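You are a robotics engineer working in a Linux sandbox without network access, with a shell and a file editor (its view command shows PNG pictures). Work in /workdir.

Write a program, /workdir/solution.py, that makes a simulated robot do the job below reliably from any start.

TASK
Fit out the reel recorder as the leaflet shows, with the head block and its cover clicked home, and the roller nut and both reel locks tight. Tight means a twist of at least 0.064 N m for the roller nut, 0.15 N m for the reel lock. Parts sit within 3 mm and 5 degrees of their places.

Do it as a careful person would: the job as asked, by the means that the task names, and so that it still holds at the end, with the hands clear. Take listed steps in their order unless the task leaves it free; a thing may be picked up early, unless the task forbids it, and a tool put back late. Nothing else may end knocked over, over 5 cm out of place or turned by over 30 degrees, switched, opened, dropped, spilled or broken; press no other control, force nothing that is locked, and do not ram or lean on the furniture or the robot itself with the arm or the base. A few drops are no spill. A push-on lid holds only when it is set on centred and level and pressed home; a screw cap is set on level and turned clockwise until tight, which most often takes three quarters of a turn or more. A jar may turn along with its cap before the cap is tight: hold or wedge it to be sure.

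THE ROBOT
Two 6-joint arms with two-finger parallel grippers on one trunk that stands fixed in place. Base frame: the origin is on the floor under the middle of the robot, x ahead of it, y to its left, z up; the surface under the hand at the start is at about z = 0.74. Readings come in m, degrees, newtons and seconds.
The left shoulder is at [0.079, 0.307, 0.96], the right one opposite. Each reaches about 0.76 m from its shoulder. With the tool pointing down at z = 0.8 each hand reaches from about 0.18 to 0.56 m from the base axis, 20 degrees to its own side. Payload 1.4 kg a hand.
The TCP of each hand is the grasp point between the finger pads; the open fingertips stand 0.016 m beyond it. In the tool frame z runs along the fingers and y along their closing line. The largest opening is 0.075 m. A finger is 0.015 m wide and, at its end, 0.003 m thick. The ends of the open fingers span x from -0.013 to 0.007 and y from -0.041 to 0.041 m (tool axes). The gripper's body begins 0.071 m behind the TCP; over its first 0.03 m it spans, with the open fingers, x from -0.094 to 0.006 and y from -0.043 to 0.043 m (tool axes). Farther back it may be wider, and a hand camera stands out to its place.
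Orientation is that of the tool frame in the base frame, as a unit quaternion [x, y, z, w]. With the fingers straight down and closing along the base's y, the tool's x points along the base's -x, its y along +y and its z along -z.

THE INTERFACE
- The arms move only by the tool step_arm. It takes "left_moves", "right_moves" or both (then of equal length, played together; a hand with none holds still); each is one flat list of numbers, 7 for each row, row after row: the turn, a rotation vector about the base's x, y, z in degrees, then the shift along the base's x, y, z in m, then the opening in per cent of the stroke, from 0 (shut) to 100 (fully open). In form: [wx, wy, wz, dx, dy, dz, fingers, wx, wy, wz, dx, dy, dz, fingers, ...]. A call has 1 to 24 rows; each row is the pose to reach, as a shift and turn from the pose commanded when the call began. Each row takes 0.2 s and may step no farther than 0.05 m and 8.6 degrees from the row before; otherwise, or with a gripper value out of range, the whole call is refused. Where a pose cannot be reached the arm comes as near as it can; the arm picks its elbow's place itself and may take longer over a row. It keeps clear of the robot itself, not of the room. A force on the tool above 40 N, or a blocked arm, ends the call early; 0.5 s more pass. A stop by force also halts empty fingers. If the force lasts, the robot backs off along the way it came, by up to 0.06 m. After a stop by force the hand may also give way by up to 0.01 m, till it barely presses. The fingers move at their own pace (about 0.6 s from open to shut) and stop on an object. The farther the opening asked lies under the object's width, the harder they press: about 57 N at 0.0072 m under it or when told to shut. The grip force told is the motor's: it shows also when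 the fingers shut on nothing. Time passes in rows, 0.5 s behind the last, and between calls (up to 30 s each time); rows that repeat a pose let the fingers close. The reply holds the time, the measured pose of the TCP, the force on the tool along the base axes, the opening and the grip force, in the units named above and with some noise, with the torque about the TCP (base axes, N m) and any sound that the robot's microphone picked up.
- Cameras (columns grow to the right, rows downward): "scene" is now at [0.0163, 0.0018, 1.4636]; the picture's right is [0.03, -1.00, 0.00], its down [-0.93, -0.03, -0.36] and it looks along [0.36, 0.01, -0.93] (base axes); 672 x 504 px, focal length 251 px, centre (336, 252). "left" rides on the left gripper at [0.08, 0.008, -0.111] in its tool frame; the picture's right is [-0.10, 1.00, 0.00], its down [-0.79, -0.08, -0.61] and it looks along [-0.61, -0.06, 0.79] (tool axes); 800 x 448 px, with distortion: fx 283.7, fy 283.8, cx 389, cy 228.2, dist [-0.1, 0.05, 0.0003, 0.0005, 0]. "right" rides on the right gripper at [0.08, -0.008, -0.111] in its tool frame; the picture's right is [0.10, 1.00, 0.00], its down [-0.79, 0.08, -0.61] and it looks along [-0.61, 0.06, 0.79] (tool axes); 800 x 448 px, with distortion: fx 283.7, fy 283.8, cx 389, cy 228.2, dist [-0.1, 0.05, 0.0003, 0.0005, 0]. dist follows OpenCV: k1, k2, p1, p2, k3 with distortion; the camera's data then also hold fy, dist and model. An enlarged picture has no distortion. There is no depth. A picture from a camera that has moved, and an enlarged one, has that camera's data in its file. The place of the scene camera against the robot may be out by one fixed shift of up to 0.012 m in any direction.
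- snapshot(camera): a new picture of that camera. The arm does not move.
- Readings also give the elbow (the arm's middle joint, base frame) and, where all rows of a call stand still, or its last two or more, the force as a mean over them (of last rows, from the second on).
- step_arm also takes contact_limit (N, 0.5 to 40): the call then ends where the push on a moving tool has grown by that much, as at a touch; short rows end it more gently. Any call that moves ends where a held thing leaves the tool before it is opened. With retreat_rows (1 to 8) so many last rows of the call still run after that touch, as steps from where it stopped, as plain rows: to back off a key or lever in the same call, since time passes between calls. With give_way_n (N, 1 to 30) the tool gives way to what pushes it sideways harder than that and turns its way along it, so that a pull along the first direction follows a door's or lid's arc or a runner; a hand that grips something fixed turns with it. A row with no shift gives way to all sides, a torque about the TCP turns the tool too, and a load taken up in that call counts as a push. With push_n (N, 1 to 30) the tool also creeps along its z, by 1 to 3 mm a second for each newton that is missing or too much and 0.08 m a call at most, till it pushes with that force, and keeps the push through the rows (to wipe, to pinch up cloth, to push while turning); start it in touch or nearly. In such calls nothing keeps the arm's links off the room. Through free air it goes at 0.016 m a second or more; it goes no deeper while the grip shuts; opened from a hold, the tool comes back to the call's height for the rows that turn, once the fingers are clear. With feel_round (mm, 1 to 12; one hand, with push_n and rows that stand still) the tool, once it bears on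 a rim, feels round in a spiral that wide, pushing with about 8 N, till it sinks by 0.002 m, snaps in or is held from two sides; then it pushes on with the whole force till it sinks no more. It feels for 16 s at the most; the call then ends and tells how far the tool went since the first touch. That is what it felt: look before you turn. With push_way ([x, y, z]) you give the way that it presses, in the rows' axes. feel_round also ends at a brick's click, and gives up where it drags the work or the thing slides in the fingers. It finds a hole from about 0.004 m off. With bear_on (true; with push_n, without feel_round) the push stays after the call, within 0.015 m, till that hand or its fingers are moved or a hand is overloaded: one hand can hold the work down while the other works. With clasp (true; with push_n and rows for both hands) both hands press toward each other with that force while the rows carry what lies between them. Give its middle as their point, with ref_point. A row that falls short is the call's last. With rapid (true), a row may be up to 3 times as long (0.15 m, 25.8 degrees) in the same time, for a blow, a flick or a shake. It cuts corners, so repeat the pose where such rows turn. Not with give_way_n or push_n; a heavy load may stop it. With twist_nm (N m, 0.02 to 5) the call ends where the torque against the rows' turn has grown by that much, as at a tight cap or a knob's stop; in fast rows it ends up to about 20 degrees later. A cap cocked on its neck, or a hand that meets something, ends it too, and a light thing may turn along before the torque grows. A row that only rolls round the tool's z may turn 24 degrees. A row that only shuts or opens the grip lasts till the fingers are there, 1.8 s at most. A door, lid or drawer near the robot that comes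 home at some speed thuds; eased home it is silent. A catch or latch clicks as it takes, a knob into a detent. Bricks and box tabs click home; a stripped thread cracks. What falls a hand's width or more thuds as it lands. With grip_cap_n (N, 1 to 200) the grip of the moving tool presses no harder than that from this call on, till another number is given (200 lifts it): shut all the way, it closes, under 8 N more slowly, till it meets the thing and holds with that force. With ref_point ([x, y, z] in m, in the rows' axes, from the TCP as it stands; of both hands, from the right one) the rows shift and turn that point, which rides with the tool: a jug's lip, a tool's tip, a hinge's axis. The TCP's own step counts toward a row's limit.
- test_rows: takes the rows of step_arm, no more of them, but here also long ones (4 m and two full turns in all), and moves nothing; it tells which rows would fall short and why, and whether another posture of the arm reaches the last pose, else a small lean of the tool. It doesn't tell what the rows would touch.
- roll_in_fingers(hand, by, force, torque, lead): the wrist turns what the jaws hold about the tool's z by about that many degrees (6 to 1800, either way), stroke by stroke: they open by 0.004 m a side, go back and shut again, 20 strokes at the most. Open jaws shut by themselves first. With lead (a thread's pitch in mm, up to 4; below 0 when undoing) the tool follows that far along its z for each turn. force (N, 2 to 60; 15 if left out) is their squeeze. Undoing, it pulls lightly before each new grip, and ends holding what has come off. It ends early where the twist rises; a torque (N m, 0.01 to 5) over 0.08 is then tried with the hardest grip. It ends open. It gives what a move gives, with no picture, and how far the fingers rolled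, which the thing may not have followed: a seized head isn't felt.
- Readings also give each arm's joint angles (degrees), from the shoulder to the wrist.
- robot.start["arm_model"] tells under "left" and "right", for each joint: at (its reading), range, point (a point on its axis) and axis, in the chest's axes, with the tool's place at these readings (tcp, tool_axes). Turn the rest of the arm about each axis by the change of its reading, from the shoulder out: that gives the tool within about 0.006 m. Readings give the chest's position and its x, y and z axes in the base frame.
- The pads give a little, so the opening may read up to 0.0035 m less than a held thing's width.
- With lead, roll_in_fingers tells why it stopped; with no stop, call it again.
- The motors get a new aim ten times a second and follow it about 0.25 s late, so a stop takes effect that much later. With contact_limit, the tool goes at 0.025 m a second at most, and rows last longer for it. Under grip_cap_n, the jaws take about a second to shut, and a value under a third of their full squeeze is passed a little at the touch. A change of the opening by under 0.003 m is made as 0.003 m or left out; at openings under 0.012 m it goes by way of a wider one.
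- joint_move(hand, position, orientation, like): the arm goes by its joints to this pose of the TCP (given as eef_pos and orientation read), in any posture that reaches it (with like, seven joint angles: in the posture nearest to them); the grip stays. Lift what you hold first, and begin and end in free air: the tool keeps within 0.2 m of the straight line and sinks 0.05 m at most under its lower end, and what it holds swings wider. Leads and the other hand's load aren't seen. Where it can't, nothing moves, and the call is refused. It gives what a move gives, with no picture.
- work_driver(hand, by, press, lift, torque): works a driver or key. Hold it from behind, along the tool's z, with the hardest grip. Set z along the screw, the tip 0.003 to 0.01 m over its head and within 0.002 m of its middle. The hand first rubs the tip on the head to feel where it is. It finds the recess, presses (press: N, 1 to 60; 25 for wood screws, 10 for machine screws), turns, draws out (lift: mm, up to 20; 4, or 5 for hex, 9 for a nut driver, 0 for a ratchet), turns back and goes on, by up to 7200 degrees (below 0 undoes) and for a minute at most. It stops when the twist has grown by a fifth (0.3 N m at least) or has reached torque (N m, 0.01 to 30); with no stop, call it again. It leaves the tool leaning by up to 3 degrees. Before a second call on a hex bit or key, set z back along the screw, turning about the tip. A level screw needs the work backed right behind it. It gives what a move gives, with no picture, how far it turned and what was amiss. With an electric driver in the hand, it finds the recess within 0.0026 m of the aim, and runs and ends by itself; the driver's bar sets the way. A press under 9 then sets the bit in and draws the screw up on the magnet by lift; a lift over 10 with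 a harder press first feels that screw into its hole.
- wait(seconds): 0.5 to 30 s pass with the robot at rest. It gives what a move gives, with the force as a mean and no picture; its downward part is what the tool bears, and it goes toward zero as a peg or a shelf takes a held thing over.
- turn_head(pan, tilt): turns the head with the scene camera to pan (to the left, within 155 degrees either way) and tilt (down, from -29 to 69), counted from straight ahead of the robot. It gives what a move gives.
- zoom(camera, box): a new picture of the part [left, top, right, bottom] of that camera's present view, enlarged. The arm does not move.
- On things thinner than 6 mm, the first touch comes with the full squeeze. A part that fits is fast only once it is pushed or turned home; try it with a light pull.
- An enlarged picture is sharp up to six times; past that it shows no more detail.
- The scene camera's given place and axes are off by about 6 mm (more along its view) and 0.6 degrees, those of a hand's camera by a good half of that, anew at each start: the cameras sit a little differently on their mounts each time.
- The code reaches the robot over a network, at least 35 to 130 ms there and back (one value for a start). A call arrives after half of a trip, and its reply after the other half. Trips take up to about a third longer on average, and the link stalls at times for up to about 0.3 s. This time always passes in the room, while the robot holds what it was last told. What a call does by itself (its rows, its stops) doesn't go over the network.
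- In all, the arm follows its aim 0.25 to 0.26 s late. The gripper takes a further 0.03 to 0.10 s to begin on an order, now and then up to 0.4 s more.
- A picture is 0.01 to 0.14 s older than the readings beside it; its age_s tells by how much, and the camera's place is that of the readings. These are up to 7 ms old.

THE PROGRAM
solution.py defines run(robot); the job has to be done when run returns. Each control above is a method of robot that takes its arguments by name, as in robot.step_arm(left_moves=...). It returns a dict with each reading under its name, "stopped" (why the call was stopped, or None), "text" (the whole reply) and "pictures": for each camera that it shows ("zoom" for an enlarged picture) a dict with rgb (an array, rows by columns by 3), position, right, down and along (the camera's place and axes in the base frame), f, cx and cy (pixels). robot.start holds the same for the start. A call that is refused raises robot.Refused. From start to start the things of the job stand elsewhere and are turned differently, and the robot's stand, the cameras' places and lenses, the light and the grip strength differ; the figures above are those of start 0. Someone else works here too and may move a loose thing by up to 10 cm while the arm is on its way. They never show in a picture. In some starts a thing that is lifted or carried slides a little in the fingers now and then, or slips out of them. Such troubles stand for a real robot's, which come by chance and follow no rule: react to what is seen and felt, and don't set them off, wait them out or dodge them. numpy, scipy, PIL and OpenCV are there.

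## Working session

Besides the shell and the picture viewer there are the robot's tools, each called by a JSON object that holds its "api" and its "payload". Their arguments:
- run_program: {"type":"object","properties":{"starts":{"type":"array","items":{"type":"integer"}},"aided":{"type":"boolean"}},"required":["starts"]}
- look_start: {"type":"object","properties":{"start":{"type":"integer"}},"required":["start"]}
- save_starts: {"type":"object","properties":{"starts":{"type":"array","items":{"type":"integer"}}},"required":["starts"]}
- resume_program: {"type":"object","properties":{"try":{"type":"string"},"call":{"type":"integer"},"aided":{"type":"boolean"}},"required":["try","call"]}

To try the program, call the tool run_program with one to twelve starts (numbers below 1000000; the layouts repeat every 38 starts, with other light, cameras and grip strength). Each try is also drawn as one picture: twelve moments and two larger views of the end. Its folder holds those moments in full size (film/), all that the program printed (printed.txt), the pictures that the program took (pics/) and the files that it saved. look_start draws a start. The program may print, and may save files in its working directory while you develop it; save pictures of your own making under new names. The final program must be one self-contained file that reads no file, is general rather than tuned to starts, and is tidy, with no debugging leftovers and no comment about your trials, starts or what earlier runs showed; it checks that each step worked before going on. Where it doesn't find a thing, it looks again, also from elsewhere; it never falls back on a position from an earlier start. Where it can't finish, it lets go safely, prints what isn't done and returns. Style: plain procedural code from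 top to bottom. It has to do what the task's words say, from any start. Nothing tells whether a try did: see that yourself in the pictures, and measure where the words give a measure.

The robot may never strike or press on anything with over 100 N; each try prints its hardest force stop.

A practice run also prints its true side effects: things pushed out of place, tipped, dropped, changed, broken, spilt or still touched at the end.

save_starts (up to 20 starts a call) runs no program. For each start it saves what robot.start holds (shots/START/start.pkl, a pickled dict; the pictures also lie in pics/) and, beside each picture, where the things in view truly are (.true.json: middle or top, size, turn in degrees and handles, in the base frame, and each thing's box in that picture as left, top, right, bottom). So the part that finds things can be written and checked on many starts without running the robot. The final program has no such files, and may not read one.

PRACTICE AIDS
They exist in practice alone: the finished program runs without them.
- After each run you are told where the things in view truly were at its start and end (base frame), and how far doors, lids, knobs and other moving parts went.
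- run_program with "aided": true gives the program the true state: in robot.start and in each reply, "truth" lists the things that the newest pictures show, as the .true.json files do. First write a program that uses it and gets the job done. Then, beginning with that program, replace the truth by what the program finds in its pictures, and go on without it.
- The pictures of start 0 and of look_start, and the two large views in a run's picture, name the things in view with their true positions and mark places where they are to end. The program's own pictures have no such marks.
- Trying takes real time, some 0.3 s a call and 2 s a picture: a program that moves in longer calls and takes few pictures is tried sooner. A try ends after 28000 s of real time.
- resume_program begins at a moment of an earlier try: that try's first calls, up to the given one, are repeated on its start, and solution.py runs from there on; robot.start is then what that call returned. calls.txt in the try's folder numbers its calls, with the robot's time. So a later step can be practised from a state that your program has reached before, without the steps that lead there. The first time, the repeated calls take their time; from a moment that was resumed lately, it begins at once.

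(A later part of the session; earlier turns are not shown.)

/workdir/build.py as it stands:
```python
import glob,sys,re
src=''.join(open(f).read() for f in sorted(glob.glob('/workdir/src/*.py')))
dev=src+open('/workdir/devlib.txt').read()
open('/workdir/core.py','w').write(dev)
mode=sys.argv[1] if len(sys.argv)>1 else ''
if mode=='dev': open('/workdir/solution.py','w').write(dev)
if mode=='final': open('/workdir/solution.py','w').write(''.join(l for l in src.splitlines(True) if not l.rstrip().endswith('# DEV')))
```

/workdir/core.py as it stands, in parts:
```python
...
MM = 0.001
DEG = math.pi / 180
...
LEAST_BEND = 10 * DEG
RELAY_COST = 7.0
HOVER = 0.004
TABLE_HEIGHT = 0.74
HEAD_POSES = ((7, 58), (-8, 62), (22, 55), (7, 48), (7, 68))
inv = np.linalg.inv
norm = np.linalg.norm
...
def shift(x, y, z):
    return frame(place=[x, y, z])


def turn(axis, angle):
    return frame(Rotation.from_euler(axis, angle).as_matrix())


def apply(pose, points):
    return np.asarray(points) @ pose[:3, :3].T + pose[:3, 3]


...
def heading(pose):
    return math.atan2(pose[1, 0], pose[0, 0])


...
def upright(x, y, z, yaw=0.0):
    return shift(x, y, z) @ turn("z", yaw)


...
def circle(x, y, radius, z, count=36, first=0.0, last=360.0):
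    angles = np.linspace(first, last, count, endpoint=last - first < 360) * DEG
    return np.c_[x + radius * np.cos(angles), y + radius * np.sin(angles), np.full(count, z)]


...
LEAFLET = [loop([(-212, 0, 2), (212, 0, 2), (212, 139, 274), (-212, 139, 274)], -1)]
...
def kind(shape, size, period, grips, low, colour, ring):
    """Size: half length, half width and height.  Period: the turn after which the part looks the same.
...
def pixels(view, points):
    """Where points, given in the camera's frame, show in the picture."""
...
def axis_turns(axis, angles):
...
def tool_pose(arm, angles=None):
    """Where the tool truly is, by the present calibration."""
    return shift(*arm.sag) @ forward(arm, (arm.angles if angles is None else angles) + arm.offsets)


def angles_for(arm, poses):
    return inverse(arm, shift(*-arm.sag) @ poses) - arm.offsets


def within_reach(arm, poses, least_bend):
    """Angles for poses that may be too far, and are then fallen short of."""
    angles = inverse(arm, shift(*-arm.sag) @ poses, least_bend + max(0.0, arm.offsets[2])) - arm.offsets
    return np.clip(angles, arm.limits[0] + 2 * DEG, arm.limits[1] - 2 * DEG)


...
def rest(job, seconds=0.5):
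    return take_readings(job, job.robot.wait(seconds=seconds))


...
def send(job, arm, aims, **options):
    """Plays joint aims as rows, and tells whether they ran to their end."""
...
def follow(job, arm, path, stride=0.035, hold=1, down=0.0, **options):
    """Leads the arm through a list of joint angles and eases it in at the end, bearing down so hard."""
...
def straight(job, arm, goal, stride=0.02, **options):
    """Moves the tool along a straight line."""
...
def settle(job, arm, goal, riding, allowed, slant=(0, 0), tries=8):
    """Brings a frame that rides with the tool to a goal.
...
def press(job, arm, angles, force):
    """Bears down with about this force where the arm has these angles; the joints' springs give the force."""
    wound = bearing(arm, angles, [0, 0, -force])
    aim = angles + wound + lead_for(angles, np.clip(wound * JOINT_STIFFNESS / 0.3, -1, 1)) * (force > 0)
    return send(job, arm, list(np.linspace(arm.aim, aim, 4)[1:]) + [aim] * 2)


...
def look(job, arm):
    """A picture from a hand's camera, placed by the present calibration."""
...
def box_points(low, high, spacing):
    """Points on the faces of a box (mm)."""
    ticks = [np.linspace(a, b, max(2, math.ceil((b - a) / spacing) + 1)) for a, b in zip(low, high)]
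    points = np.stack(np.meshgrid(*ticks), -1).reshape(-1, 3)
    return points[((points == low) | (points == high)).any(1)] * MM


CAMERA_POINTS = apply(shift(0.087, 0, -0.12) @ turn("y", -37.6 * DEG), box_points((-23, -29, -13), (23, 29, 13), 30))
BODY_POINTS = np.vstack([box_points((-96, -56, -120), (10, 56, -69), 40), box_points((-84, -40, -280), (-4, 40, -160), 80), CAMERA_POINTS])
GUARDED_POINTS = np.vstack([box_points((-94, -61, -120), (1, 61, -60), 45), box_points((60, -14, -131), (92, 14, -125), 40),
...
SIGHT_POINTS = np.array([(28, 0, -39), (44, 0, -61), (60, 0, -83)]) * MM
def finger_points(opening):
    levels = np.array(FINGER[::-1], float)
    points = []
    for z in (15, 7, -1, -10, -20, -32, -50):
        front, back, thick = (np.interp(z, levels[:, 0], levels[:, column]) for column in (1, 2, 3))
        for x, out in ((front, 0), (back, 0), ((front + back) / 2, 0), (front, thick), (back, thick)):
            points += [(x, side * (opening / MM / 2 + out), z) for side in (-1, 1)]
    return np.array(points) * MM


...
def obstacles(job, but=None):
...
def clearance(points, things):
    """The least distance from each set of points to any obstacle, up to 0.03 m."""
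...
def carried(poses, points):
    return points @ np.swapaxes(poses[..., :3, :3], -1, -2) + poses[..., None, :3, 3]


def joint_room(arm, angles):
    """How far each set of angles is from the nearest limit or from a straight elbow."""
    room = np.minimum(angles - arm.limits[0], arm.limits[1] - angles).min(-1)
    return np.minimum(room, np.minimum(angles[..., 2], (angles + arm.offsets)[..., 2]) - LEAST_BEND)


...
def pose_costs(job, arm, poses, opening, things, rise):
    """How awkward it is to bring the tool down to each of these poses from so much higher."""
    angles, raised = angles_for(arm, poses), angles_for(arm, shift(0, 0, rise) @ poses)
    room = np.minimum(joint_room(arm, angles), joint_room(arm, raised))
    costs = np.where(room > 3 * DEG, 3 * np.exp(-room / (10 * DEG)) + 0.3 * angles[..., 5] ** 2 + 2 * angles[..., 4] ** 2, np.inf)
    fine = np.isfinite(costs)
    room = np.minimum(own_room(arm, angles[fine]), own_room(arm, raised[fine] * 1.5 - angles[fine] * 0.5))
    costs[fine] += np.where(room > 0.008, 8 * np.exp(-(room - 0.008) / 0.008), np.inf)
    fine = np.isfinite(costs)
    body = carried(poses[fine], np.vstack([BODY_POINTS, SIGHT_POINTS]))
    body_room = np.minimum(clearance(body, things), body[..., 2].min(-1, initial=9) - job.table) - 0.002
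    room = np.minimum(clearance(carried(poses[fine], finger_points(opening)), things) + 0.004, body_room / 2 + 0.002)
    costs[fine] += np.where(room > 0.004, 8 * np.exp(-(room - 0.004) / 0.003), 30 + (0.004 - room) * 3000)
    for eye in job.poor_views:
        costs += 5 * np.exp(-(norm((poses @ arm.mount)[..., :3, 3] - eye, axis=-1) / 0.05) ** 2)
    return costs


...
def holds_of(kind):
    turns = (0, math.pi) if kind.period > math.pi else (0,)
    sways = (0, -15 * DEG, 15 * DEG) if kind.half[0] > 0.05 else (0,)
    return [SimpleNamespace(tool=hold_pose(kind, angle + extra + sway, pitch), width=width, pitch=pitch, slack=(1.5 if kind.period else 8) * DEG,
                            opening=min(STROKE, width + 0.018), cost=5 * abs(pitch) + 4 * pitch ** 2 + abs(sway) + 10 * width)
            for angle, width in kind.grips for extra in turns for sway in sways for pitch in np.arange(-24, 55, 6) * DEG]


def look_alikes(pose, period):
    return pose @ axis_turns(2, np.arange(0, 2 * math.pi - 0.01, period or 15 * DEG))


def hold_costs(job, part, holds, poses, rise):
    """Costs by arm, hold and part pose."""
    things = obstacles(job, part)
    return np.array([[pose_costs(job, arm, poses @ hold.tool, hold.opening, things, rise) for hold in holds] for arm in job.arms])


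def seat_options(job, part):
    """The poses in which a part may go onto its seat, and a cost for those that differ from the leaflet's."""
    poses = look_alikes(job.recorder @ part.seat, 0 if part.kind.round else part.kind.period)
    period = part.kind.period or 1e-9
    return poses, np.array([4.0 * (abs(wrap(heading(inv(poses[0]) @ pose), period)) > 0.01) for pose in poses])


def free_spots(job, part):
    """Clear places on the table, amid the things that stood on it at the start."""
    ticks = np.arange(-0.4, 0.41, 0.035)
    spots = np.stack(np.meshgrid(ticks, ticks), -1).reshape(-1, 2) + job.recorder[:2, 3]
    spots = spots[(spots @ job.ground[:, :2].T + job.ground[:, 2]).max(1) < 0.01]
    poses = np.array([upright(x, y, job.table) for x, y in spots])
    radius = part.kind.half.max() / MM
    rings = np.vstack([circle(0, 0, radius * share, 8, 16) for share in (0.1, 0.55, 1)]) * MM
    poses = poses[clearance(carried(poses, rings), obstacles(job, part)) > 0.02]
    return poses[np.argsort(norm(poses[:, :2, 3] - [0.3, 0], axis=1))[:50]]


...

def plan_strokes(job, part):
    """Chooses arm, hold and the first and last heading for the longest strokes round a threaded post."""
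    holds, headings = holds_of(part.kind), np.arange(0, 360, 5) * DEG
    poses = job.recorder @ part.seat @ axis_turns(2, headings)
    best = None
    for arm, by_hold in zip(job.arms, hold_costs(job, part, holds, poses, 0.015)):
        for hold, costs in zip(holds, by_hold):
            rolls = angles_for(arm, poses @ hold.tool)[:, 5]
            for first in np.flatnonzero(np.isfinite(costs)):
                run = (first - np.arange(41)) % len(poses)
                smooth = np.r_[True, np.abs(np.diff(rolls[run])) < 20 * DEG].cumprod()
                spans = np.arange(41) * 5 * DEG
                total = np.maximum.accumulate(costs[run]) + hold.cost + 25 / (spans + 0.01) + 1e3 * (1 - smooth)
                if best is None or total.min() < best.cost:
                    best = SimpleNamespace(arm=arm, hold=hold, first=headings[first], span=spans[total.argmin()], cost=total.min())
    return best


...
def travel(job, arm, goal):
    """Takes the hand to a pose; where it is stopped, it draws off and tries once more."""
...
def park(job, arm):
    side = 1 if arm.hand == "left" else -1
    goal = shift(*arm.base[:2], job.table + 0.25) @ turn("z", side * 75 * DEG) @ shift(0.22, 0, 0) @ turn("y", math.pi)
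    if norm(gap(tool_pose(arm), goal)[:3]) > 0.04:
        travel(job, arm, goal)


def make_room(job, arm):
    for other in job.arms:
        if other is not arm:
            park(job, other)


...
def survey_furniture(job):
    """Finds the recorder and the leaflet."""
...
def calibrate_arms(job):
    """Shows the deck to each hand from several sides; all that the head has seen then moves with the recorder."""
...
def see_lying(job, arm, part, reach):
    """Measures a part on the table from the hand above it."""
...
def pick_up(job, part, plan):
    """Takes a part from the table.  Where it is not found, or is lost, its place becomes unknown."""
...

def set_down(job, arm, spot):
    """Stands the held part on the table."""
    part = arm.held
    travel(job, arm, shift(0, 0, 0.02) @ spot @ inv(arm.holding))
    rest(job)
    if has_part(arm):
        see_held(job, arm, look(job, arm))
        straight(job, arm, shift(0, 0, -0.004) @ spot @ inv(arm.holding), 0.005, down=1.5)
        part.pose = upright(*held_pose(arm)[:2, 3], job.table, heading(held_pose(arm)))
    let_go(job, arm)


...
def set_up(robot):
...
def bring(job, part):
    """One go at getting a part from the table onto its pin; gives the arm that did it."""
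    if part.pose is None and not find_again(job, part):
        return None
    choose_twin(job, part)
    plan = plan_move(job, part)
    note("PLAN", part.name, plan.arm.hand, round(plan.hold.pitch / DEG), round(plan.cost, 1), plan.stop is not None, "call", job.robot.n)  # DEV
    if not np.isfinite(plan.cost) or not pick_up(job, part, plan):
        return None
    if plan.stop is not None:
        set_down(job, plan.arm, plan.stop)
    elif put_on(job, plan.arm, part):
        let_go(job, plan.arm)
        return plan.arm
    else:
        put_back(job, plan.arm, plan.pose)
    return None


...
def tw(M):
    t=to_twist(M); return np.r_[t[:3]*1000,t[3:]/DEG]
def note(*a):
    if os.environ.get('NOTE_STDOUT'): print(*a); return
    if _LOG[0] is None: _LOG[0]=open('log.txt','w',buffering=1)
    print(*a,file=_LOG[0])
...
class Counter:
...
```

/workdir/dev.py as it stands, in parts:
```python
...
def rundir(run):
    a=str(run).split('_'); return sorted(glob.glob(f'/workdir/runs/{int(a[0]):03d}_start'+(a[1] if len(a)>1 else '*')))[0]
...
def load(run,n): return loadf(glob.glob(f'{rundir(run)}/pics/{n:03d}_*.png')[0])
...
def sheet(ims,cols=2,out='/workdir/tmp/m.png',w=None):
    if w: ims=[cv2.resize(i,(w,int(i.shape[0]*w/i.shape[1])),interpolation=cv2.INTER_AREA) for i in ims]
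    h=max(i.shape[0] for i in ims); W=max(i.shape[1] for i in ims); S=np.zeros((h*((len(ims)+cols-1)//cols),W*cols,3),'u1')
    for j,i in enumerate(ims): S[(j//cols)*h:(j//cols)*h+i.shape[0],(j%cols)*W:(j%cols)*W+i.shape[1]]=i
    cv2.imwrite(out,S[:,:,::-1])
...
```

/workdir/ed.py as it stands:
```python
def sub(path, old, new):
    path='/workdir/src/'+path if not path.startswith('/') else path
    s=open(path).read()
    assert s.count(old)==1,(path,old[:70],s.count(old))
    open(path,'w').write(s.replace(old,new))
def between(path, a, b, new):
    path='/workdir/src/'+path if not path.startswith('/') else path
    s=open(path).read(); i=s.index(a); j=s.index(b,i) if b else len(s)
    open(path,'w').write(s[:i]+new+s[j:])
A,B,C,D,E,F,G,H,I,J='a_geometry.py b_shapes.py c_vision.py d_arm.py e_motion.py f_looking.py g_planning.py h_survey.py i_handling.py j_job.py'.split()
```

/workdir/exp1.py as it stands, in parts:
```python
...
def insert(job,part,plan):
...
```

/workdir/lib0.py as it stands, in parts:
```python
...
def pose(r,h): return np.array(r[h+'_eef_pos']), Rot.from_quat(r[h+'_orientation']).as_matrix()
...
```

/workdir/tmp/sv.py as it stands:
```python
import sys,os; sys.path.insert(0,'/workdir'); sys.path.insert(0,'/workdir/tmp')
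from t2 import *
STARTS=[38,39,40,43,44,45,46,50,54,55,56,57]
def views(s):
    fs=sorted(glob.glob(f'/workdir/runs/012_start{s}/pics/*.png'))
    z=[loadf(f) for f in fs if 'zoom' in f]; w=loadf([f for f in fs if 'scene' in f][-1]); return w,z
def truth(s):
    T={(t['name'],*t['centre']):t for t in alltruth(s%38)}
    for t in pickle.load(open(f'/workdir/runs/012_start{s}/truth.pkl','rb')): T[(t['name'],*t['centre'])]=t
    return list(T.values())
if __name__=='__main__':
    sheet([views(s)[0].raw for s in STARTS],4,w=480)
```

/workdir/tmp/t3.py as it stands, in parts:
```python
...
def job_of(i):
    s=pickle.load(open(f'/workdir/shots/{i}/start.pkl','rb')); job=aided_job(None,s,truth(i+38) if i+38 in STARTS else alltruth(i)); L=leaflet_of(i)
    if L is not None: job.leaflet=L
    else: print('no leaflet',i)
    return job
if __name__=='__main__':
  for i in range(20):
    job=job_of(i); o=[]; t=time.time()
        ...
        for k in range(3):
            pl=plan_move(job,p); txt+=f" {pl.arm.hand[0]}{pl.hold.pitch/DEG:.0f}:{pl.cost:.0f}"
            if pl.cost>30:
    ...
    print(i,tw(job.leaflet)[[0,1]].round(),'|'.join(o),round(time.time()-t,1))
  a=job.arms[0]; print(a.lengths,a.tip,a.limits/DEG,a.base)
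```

View /workdir/tmp/m.png

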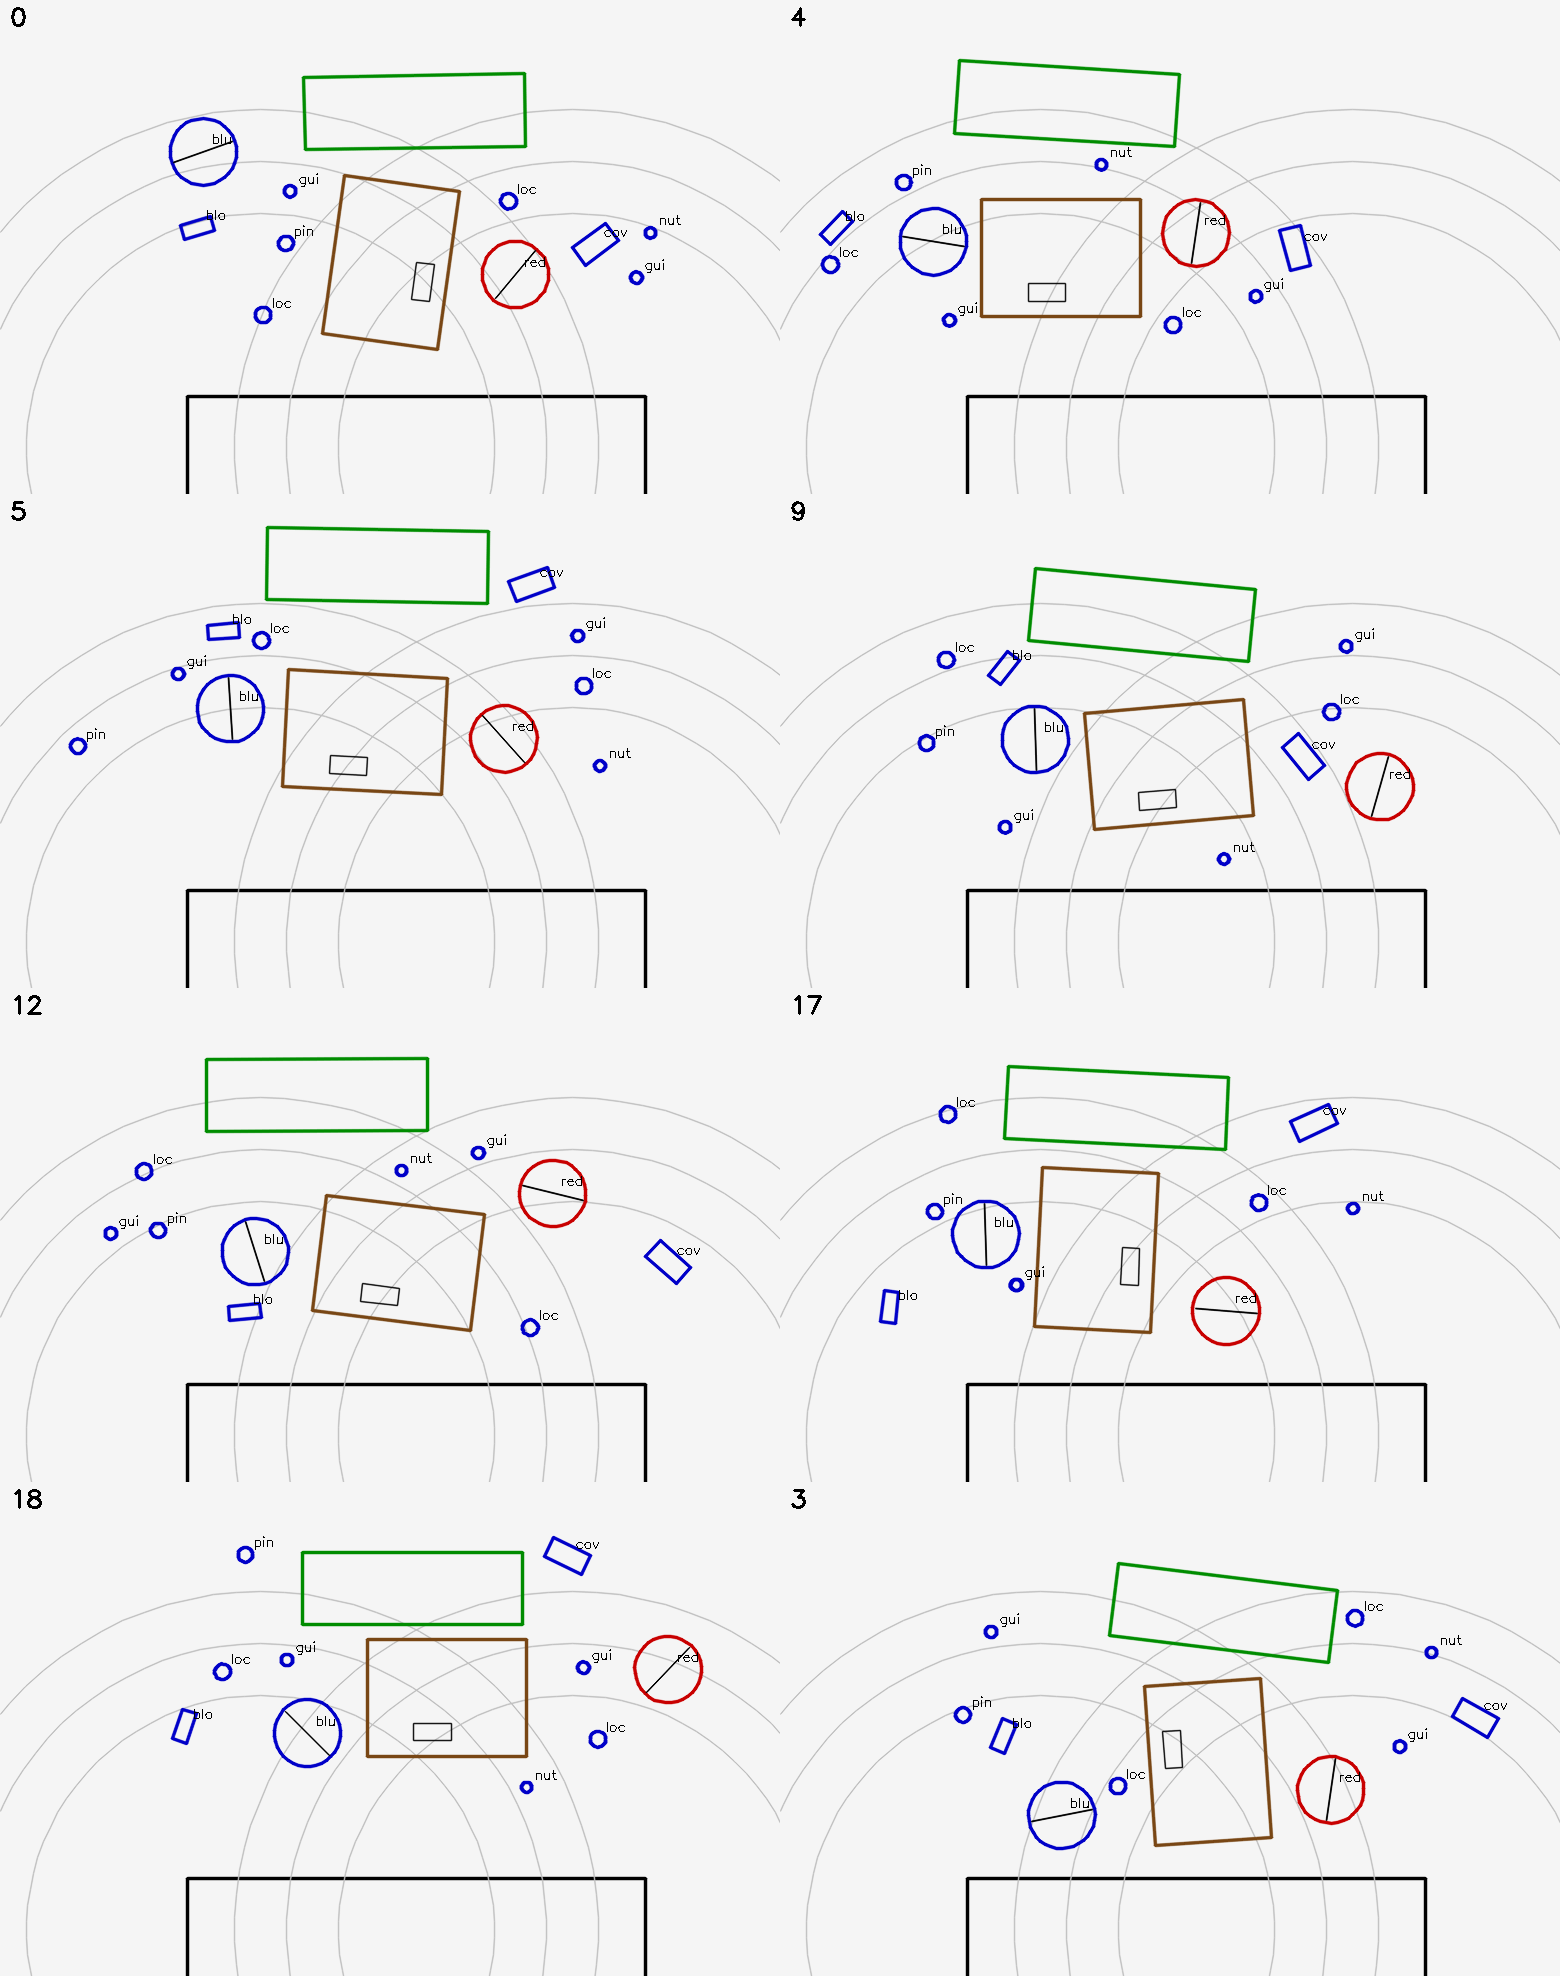

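```bash
cd /workdir && python3 - <<'EOF'
from ed import *
sub(A,'RELAY_COST = 7.0\n','RELAY_COST = 7.0\nDRAG_COST = 8.0\n')
sub(G,'box_points((-96, -56, -120), (10, 56, -69), 40)','box_points((-96, -46, -120), (8, 46, -69), 35)')
sub(G,'for z in (15, 7, -1, -10, -20, -32, -50):','for z in (15, 7, -1, -10, -20, -32, -50, -68):')
sub(G,'''    body = carried(poses[fine], np.vstack([BODY_POINTS, SIGHT_POINTS]))
''','''    body = np.concatenate([carried(poses[fine], BODY_POINTS), carried(poses[fine], SIGHT_POINTS) + [0, 0, 0.02]], 1)
''')
sub(G,'np.arange(-24, 55, 6) * DEG]','np.arange(-24, 49, 6) * DEG]')
between(G,'def free_spots(','def plan_strokes(','''def part_room(job, part, places):
    """How far the part would be from other things at each of these places on the table."""
    radius = (part.kind.half[0] if part.kind.round else norm(part.kind.half)) / MM
    rings = np.vstack([circle(0, 0, radius * share, 8, 16) for share in (0.1, 0.55, 1)]) * MM
    return clearance(places[..., None, :] + rings, obstacles(job, part))


def free_spots(job, part, near):
    """Clear places on the table, amid the things that stood on it at the start."""
    ticks = np.arange(-0.6, 0.61, 0.035)
    spots = np.stack(np.meshgrid(ticks, ticks, [0.0]), -1).reshape(-1, 3) + [*job.recorder[:2, 3], job.table]
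    spots = spots[(spots[:, :2] @ job.ground[:, :2].T + job.ground[:, 2]).max(1) < 0.02]
    spots = spots[part_room(job, part, spots) > 0.02]
    return spots[np.argsort(norm(spots[:, :2] - near, axis=1))]


def drag_tools(arm, places, roll, extra):
    """The tool with its shut finger tips on these places, leaning outward as far as the reach demands."""
    out = places[:, :2] - arm.base[:2]
    leans = np.arcsin(np.clip((norm(out, axis=1) - 0.52) / 0.26, 0, 0.87)) + extra
    poses = axis_turns(2, np.arctan2(out[:, 1], out[:, 0])) @ axis_turns(1, math.pi - leans) @ turn("z", roll) @ shift(0, 0, -0.016)
    poses[:, :3, 3] += places
    return poses


def drag_track(part, stop):
    """Where the finger tips go, on the rear of the part's top, to drag it to a stop."""
    run = np.r_[stop[:2, 3] - part.pose[:2, 3], 0]
    behind = -np.clip(part.kind.half.min() - 0.004, 0, 0.014) * run / norm(run)
    return part.pose[:3, 3] + behind + [0, 0, part.kind.height] + np.linspace(0, 1, int(norm(run) / 0.02) + 2)[:, None] * run


def plan_drag(job, part, holds, seating, best):
    """The best way to drag a part to where it can be taken, if there is one that beats the best plan so far."""
    things = obstacles(job, part)
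    for spot in free_spots(job, part, part.pose[:2, 3])[:80]:
        stop = upright(*spot, heading(part.pose))
        length = norm((stop - part.pose)[:2, 3])
        cost = DRAG_COST + 10 * length
        if length < 0.04 or cost + seating.min() > best.cost or part_room(job, part, np.linspace(part.pose[:3, 3], spot, 12)[2:]).min() < 0.008:
            continue
        cost += (hold_costs(job, part, holds, look_alikes(stop, part.kind.period), 0.03).min(2) + seating).min()
        for arm, roll, extra in itertools.product(job.arms, np.arange(-90, 91, 30) * DEG, (0, 12 * DEG, -12 * DEG)) if cost < best.cost else ():
            tools = drag_tools(arm, drag_track(part, stop), roll, extra)
            total = cost + abs(extra) + pose_costs(job, arm, tools, 0.0, things, 0.015).max() / 2
            if total < best.cost:
                best = SimpleNamespace(arm=arm, hold=None, roll=roll, extra=extra, stop=stop, cost=total)
    return best


def plan_move(job, part):
    """Chooses arm and hold; and a stop on the table where no hold reaches both part and seat well."""
    holds = holds_of(part.kind)
    own = np.array([hold.cost for hold in holds])
    lying = look_alikes(part.pose, part.kind.period)
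    seats, unlike = seat_options(job, part)
    taking = hold_costs(job, part, holds, lying, 0.03)
    seating = (hold_costs(job, part, holds, seats, 0.035) + unlike).min(2) + own
    total = taking.min(2) + seating
    side, number = np.unravel_index(total.argmin(), total.shape)
    cost, stop = total[side, number], None
    for spot in free_spots(job, part, (0.3, 0))[:50] if cost > RELAY_COST + seating.min() and np.isfinite(taking.min()) else ():
        turned = look_alikes(shift(*spot), 30 * DEG)
        there = hold_costs(job, part, holds, turned, 0.03)
        alike = round(part.kind.period / (30 * DEG)) or 1
        there = there.reshape(*there.shape[:2], -1, alike).min(2)
        bringing = there + (taking.min(2) + own / 2)[..., None]
        relays = bringing + (there + seating[..., None]).min((0, 1)) + RELAY_COST + norm(spot[:2] - part.pose[:2, 3])
        if relays.min() < cost:
            side, number, index = np.unravel_index(relays.argmin(), relays.shape)
            cost, stop = relays.min(), turned[index]
    plan = SimpleNamespace(arm=job.arms[side], hold=holds[number], pose=lying[taking[side, number].argmin()], stop=stop, cost=cost)
    return plan_drag(job, part, holds, seating, plan) if cost > DRAG_COST + seating.min() else plan


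''')
sub(I,'''def set_down(job''','''def drag(job, part, plan):
    """Draws a part over the table with the shut finger tips on its top."""
    arm, height = plan.arm, part.kind.height

    def tools(rise):
        return drag_tools(arm, drag_track(part, plan.stop) + [0, 0, rise], plan.roll, plan.extra)

    make_room(job, arm)
    arm.fingers = 0.0
    send(job, arm, [arm.aim] * 4, grip_cap_n=10)
    travel(job, arm, tools(0.04)[0])
    for reach, rise in ((0.02, 0.015), (0.006, 0.006)):
        rest(job)
        if not see_lying(job, arm, part, reach):
            job.poor_views.append((tools(0)[0] @ arm.mount)[:3, 3])
            part.pose = None
            return
        straight(job, arm, tools(rise)[0], 0.008)
    settle(job, arm, tools(0.006)[0] @ shift(0, 0, 0.016), shift(0, 0, 0.016), (0.002, 0.004, 4 * DEG, 8 * DEG), tries=3)
    straight(job, arm, tools(-0.002)[0], 0.003, down=DRAG_FORCE / 2)
    look(job, arm)  # DEV
    follow(job, arm, within_reach(arm, tools(0), LEAST_BEND / 2), 0.006, down=DRAG_FORCE)
    look(job, arm)  # DEV
    press(job, arm, arm.angles, 0)
    straight(job, arm, shift(0, 0, 0.05) @ tool_pose(arm), 0.01)
    rest(job)
    part.pose = plan.stop
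    if not see_lying(job, arm, part, 0.03):
        part.pose = None


def set_down(job''')
sub(A,'HOVER = 0.004\n','HOVER = 0.004\nDRAG_FORCE = 3.0\n')
sub(I,'    arm, height = plan.arm, part.kind.height\n','    arm = plan.arm\n')
sub(J,'''    note("PLAN", part.name, plan.arm.hand, round(plan.hold.pitch / DEG), round(plan.cost, 1), plan.stop is not None, "call", job.robot.n)  # DEV
    if not np.isfinite(plan.cost) or not pick_up(job, part, plan):
        return None
    if plan.stop''','''    note("PLAN", part.name, plan.arm.hand, plan.hold and round(plan.hold.pitch / DEG), round(plan.cost, 1), plan.stop is not None, "call", job.robot.n)  # DEV
    if not np.isfinite(plan.cost):
        part.pose = None
    elif plan.hold is None:
        drag(job, part, plan)
    elif not pick_up(job, part, plan):
        return None
    elif plan.stop''')
sub('/workdir/tmp/t3.py','''txt+=f" {pl.arm.hand[0]}{pl.hold.pitch/DEG:.0f}:{pl.cost:.0f}"''','''txt+=f" {pl.arm.hand[0]}{pl.hold.pitch/DEG:.0f}:{pl.cost:.0f}" if pl.hold else f" DRAG {pl.arm.hand[0]}{pl.roll/DEG:.0f},{pl.extra/DEG:.0f},{(pl.stop-p.pose)[:2,3]*1000//1}:{pl.cost:.0f}"''')
sub('/workdir/tmp/t3.py','for i in range(20):','for i in map(int,sys.argv[1:] or range(20)):')
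sub('/workdir/tmp/t3.py',"  a=job.arms[0]; print(a.lengths,a.tip,a.limits/DEG,a.base)","")
EOF
python3 build.py; cd tmp && time python3 t3.py
```

```text
0 [637.   2.] gui l0:2|gui r18:4|blo l0:2|cov r0:2|pin l18:4|nut r12:3|red r12:3|blu DRAG l30,12,[-78. -16.]:13> l0:4|loc l0:2|loc r30:6 12.7
1 [663. 158.] gui l0:2|gui r30:5|blo l12:4|cov r6:2|pin l18:4|nut r30:5|red r6:3|blu l0:2|loc r12:3|loc l36:7 1.7
2 [618. -19.] gui l0:2|gui r0:1|blo l0:2|cov r0:2|pin l0:1|nut r0:2|red r18:4|blu l12:3|loc l6:3|loc r24:5 1.8
3 [600. -43.] gui l24:5|gui r0:1|blo l0:1|cov r6:3|pin l0:1|nut r18:4|red r0:3|blu l0:3|loc r12:5|loc r48:16 12.1
4 [652. 253.] gui l0:1|gui l0:2|blo l24:11> l0:2|cov r0:10> l0:2|pin l24:4|nut l18:7|red l12:3|blu l0:2|loc l0:2|loc l18:4 7.9
5 [714.  76.] gui l18:3|gui r30:5|blo l30:12> l0:2|cov DRAG r-60,12,[-149.    1.]:69(r0.691 a-75)> r-24:20> r24:6|pin l12:3|nut r6:2|red r0:12> l18:4|blu l18:4|loc l24:6|loc r24:5 24.6
6 [617. -96.] gui r42:9|gui l0:2|blo l0:1|cov r6:2|pin l18:4|nut r6:2|red r0:2|blu l18:4|loc r0:2|loc l0:2 2.0
7 [688.  45.] gui r30:5|gui l24:4|blo l36:7|cov r6:3|pin l24:5|nut r24:4|red r24:5|blu l0:3|loc l0:2|loc l36:7 1.8
8 [551. 140.] gui r-18:7|gui l18:3|blo l0:7|cov r0:2|pin l12:4|nut r0:1|red r12:4|blu l6:3|loc r18:4|loc l6:3 2.0
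9 [618. 111.] gui l0:1|gui r24:4|blo l18:11> l0:1|cov r6:2|pin l0:2|nut DRAG r60,0,[ 107. -144.]:30(r0.294 a44)> r0:2|red r30:6|blu l12:3|loc l24:5|loc r12:3 17.3
10 [605.   6.] gui l6:2|gui r18:3|blo l18:5|cov l36:11|pin l0:1|nut l0:2|red r18:4|blu l0:2|loc r18:4|loc l0:2 4.0
11 [605. 119.] gui r6:2|gui l12:3|blo l0:1|cov l-12:4|pin l0:2|nut r24:5|red r30:6|blu l0:2|loc l0:3|loc l12:3 1.5
12 [646. 191.] gui r24:5|gui l6:2|blo l0:1|cov r6:2|pin l0:2|nut r42:11|red r30:7|blu l12:3|loc l18:6|loc l18:5 4.3
13 [602.  77.] gui r-18:6|gui l30:5|blo l0:2|cov r0:1|pin l12:3|nut r6:2|red r0:2|blu l0:2|loc l0:3|loc r18:4 1.6
14 [600. -18.] gui l0:2|gui r0:3|blo l0:2|cov r0:2|pin l0:3|nut r30:5|red r24:5|blu l24:6|loc l0:3|loc r6:3 1.6
15 [645. -14.] gui r0:1|gui l12:3|blo l24:6|cov r36:7|pin l6:2|nut r24:4|red r12:3|blu l12:3|loc l0:2|loc l0:2 1.6
16 [599. 115.] gui l0:1|gui r0:2|blo l0:1|cov r0:2|pin l0:3|nut r0:1|red r18:4|blu l6:4|loc l0:3|loc r-12:9 1.7
17 [620. 157.] gui l0:3|gui l-6:4|blo l0:1|cov DRAG r-30,12,[-75. -42.]:15> r24:6|pin l6:2|nut r30:5|red l0:2|blu l0:2|loc r36:7|loc l42:8 2.3
18 [646.   8.] gui l12:3|gui r0:2|blo l12:3|cov DRAG r60,12,[-242.  -54.]:40(r0.718 a63)> r6:3|pin DRAG l90,0,[-175.   -8.]:33(r0.721 a14)> l24:4|nut r12:2|red r30:6|blu r36:7|loc l30:6|loc r18:4 5.7
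19 [665. 194.] gui l36:7|gui r6:2|blo l12:6|cov r30:6|pin l0:1|nut r12:3|red l0:2|blu l0:2|loc l18:4|loc r24:5 1.5
real	1m50.327s
user	1m50.142s
sys	0m0.133s
```

```bash
cd /workdir/tmp && cat > t4.py <<'EOF'
from t3 import *
def upto(i,name):
    job=job_of(i)
    for p in job.parts:
        if p.name==name: return job,p
        p.pose=job.recorder@p.seat; p.seated=True
for i,name,side,d in ((5,'head cover',1,(-0.15,0)),(18,'head cover',1,(-0.24,-0.054)),(18,'pinch roller',0,(-0.175,0)),(9,'roller nut',1,(0.107,-0.144))):
    job,p=upto(i,name); arm=job.arms[side]; things=obstacles(job,p); print(i,name)
    for roll in (-90,-60,-30,0,30,60,90):
        for extra in (0,12):
            T=drag_tools(arm,drag_track(p,shift(*d,0)@p.pose),roll*DEG,extra*DEG)
            c=pose_costs(job,arm,T,0.0,things,0.015)
            B=carried(T,BODY_POINTS); S=carried(T,SIGHT_POINTS)+[0,0,0.02]
            print(' ',roll,extra,c.round()[::2],'jr',(joint_room(arm,angles_for(arm,T))/DEG).min().round(),'table',((B[...,2].min(1)-0.74)*1000).min().round(),'things',[(k,int(clearance(B,[t]).min()*1000),int(clearance(carried(T,finger_points(0)),[t]).min()*1000)) for k,t in enumerate(things) if min(clearance(B,[t]).min(),clearance(carried(T,finger_points(0)),[t]).min())<0.015])
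EOF
python3 t4.py
```

```text
5 head cover
  -90 0 [2. 2. 2. 2. 2.] jr 12.0 table 59.0 things []
  -90 12 [1. 1. 1. 1. 1.] jr 30.0 table 39.0 things []
  -60 0 [inf inf inf inf inf] jr -10.0 table 58.0 things []
  -60 12 [1. 1. 1. 1. 1.] jr 31.0 table 30.0 things []
  -30 0 [inf inf inf inf inf] jr -10.0 table 40.0 things []
  -30 12 [6. 0. 0. 0. 0.] jr 26.0 table 8.0 things []
  0 0 [inf inf inf inf inf] jr -10.0 table 41.0 things []
  0 12 [6. 0. 0. 0. 0.] jr 23.0 table 8.0 things []
  30 0 [inf inf inf inf inf] jr -10.0 table 40.0 things []
  30 12 [6. 0. 0. 0. 0.] jr 26.0 table 8.0 things []
  60 0 [inf inf inf inf inf] jr -10.0 table 58.0 things []
  60 12 [1. 1. 1. 1. 1.] jr 31.0 table 30.0 things []
  90 0 [2. 2. 2. 2. 2.] jr 12.0 table 59.0 things []
  90 12 [1. 1. 1. 1. 1.] jr 30.0 table 39.0 things []
18 head cover
  -90 0 [69. 57. 45.  4.  2.  2.  1.] jr 12.0 table 44.0 things [(2, -18, -9), (3, -15, -6)]
  -90 12 [67. 55.  7. 31.  2.  1.  1.] jr 30.0 table 24.0 things [(1, -4, 12), (2, -18, -9), (3, -15, -6)]
  -60 0 [inf inf inf inf inf inf inf] jr -10.0 table 37.0 things [(2, -25, -12), (3, -18, -9)]
  -60 12 [82. 48.  3.  1.  1.  1.  0.] jr 26.0 table 9.0 things [(2, -28, -12), (3, -10, -9)]
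  -30 0 [inf inf inf inf inf inf inf] jr -10.0 table 16.0 things [(2, -10, 8), (3, -7, 11)]
  -30 12 [67. 43.  7.  1.  0.  0.  0.] jr 23.0 table -18.0 things [(2, -10, 8), (3, -7, 11)]
  0 0 [inf inf inf inf inf inf inf] jr -10.0 table 17.0 things []
  0 12 [68.  1.  0.  0.  0.  0.  0.] jr 22.0 table -19.0 things []
  30 0 [inf inf inf inf inf inf inf] jr -10.0 table 16.0 things [(1, 0, 30), (2, 5, 30)]
  30 12 [67. 35.  5.  0.  0.  0.  0.] jr 23.0 table -18.0 things [(1, 0, 30), (2, 5, 30)]
  60 0 [inf inf inf inf inf inf inf] jr -10.0 table 37.0 things [(1, 0, 30), (2, -5, 30)]
  60 12 [53. 47.  7.  1.  1.  1.  0.] jr 26.0 table 9.0 things [(1, -5, 30), (2, -9, 30)]
  90 0 [60. 31.  2.  2.  2.  2.  1.] jr 12.0 table 44.0 things [(2, -13, 30), (3, -9, 30)]
  90 12 [54.  2.  1.  1.  1.  1.  1.] jr 30.0 table 24.0 things [(1, 12, 30), (2, -9, 30), (3, 7, 30)]
18 pinch roller
  -90 0 [51. 34.  3.  2.  2.] jr 10.0 table 24.0 things [(2, -7, 30), (3, 1, 30)]
  -90 12 [45.  7.  1.  1.  1.] jr 27.0 table 4.0 things [(2, -3, 30), (3, 6, 30)]
  -60 0 [inf inf inf inf inf] jr -10.0 table 17.0 things [(2, 0, 30)]
  -60 12 [56.  2.  1.  1.  1.] jr 24.0 table -11.0 things [(2, -3, 30)]
  -30 0 [inf inf inf inf inf] jr -10.0 table -3.0 things []
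  -30 12 [97. 41.  1.  0.  0.] jr 21.0 table -38.0 things []
  0 0 [inf inf inf inf inf] jr -10.0 table -3.0 things []
  0 12 [98. 40.  4.  0.  0.] jr 20.0 table -39.0 things [(21, 3, 30)]
  30 0 [inf inf inf inf inf] jr -10.0 table -3.0 things [(2, 12, 30)]
  30 12 [97. 41.  3.  1.  0.] jr 21.0 table -38.0 things [(2, 12, 30), (21, 1, 30)]
  60 0 [inf inf inf inf inf] jr -10.0 table 17.0 things [(2, -5, 10), (3, -2, 13)]
  60 12 [56. 47.  3.  1.  1.] jr 24.0 table -11.0 things [(2, -6, 10), (3, -2, 13)]
  90 0 [36. 35.  9.  6.  2.] jr 10.0 table 24.0 things [(2, 2, 12), (3, 7, 15)]
  90 12 [37. 35.  8.  1.  1.] jr 27.0 table 4.0 things [(2, 1, 12), (3, 7, 15)]
9 roller nut
  -90 0 [inf inf inf  3.  1.] jr 36.0 table 99.0 things [(0, -24, -24), (1, 28, 9)]
  -90 12 [inf inf inf inf  2.] jr 29.0 table 88.0 things [(0, -35, -32)]
  -60 0 [inf inf  2. 36.  3.] jr 48.0 table 99.0 things [(0, -24, -9), (1, 28, -1), (9, 5, 17), (15, 9, 13)]
  -60 12 [inf inf inf  1.  1.] jr 34.0 table 88.0 things [(0, -24, -19), (1, 30, 7)]
  -30 0 [inf  3.  2. 36.  3.] jr 52.0 table 99.0 things [(0, 11, 27), (1, 28, -7), (9, 6, 5), (10, 10, 23), (15, 9, 8), (18, 13, 18)]
  -30 12 [inf inf  2.  2.  0.] jr 38.0 table 91.0 things [(0, 0, 19), (1, 30, 1)]
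  0 0 [inf 37. 51. 30.  0.] jr 53.0 table 99.0 things [(0, 2, 28), (1, 28, -6), (9, 6, 4), (10, 7, 17), (15, 9, 8), (18, 13, 14)]
  0 12 [inf inf inf 44.  2.] jr 39.0 table 95.0 things [(0, -20, 19), (1, 30, 0)]
  30 0 [38. 38. 49.  2.  0.] jr 52.0 table 99.0 things [(0, 2, 30), (1, 28, -5), (9, 5, 5), (10, 5, 18), (15, 9, 8), (18, 13, 15)]
  30 12 [inf inf inf 51.  2.] jr 38.0 table 91.0 things [(0, -20, 28), (1, 30, 2)]
  60 0 [38. 38. 35.  1.  0.] jr 48.0 table 99.0 things [(0, 2, 30), (1, 28, 0), (9, 5, 15), (10, 9, 24), (15, 9, 11), (18, 13, 19)]
  60 12 [inf inf inf 39.  1.] jr 34.0 table 88.0 things [(0, -15, 30), (1, 28, 7)]
  90 0 [38. 38.  2.  1.  1.] jr 36.0 table 99.0 things [(0, 2, 30), (1, 28, 7), (15, 14, 30)]
  90 12 [inf 54. 43.  1.  1.] jr 29.0 table 88.0 things [(0, -5, 27), (1, 30, 14)]
```

```bash
cd /workdir && cat > exp3.py <<'EOF'
import sys; sys.path.insert(0,'/workdir')
from core import *
def run(robot):
    robot=Counter(robot)
    job=set_up(robot)
    survey_furniture(job); calibrate_arms(job)
    print(tw(job.leaflet))
    for arm,s in zip(job.arms,(1,-1)):
        make_room(job,arm)
        for y,roll,pitch,z in ((0.42,70,35,0.93),(0.40,60,55,0.88)):
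            goal=upright(0.62,s*y,z,0)@turn('z',-s*25*DEG)@turn('y',math.pi-pitch*DEG)@turn('z',s*roll*DEG*0.5)
            travel(job,arm,goal); rest(job); v=look(job,arm)
            pickle.dump((v,job.leaflet),open(f'side_{arm.hand}_{pitch}.pkl','wb'))
    for arm in job.arms: park(job,arm)
EOF
cp exp3.py solution.py
```

```text
(no output)
```

{"api": "run_program", "payload": {"starts": [56]}}

```text
start 56: the program ran to its end; ended at 93 s after 44 calls; force stops 0; side effects: none; picture: runs/017_start56/film.png
truly, at the start (base frame, m): reel recorder middle [0.506, -0.059, 0.79], turned -90.0 degrees; guide roller middle [0.579, 0.249, 0.748], turned 175.0 degrees; guide roller middle [0.564, -0.321, 0.748], turned -1.0 degrees; rubber pinch roller middle [0.781, 0.329, 0.746], turned -164.0 degrees; red tape reel middle [0.56, -0.485, 0.746], turned 46.0 degrees; empty blue reel middle [0.438, 0.21, 0.746], turned -45.0 degrees; head block middle [0.451, 0.445, 0.749], turned -19.0 degrees; head cover middle [0.778, -0.29, 0.756], turned -116.0 degrees; roller nut middle [0.334, -0.212, 0.747], turned 155.0 degrees; reel lock middle [0.556, 0.373, 0.749], turned 114.0 degrees; reel lock middle [0.426, -0.349, 0.749], turned 55.0 degrees
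truly, at the end (base frame, m): reel recorder middle [0.506, -0.059, 0.79], turned -90.0 degrees; guide roller middle [0.579, 0.249, 0.748], turned 175.0 degrees; guide roller middle [0.564, -0.321, 0.748], turned -1.0 degrees; rubber pinch roller middle [0.781, 0.329, 0.746], turned -164.0 degrees; red tape reel middle [0.56, -0.485, 0.746], turned 46.0 degrees; empty blue reel middle [0.438, 0.21, 0.746], turned -45.0 degrees; head block middle [0.451, 0.445, 0.749], turned -19.0 degrees; head cover middle [0.778, -0.29, 0.756], turned -116.0 degrees; roller nut middle [0.334, -0.212, 0.747], turned 155.0 degrees; reel lock middle [0.556, 0.373, 0.749], turned 114.0 degrees; reel lock middle [0.426, -0.349, 0.749], turned 55.0 degrees
[638.27  11.65 740.     0.     0.   -89.9 ]
```

```bash
cd /workdir && cat > tmp/pl.py <<'EOF'
import sys; sys.path.insert(0,'/workdir')
from dev import *
ims=[]
for f in sorted(glob.glob(rundir('17_56')+'/side*.pkl')):
    v,L=pickle.load(open(f,'rb')); im=np.clip(v.rgb,0,255).astype('u1')
    P=LEAFLET[0].points; P=np.vstack([np.linspace(a,b,40) for a,b in zip(P,np.roll(P,1,0))])
    S=apply(inv(v.pose)@L,P); ok=(S[:,2]>0.02)&(norm(S[:,:2],axis=1)<1.7*S[:,2])
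    for u in pixels(v,S[ok]): cv2.circle(im,(int(u[0]),int(u[1])),1,(255,0,0),-1)
    ims.append(im)
sheet(ims,2)
EOF
python3 tmp/pl.py
```

```text
(no output)
```

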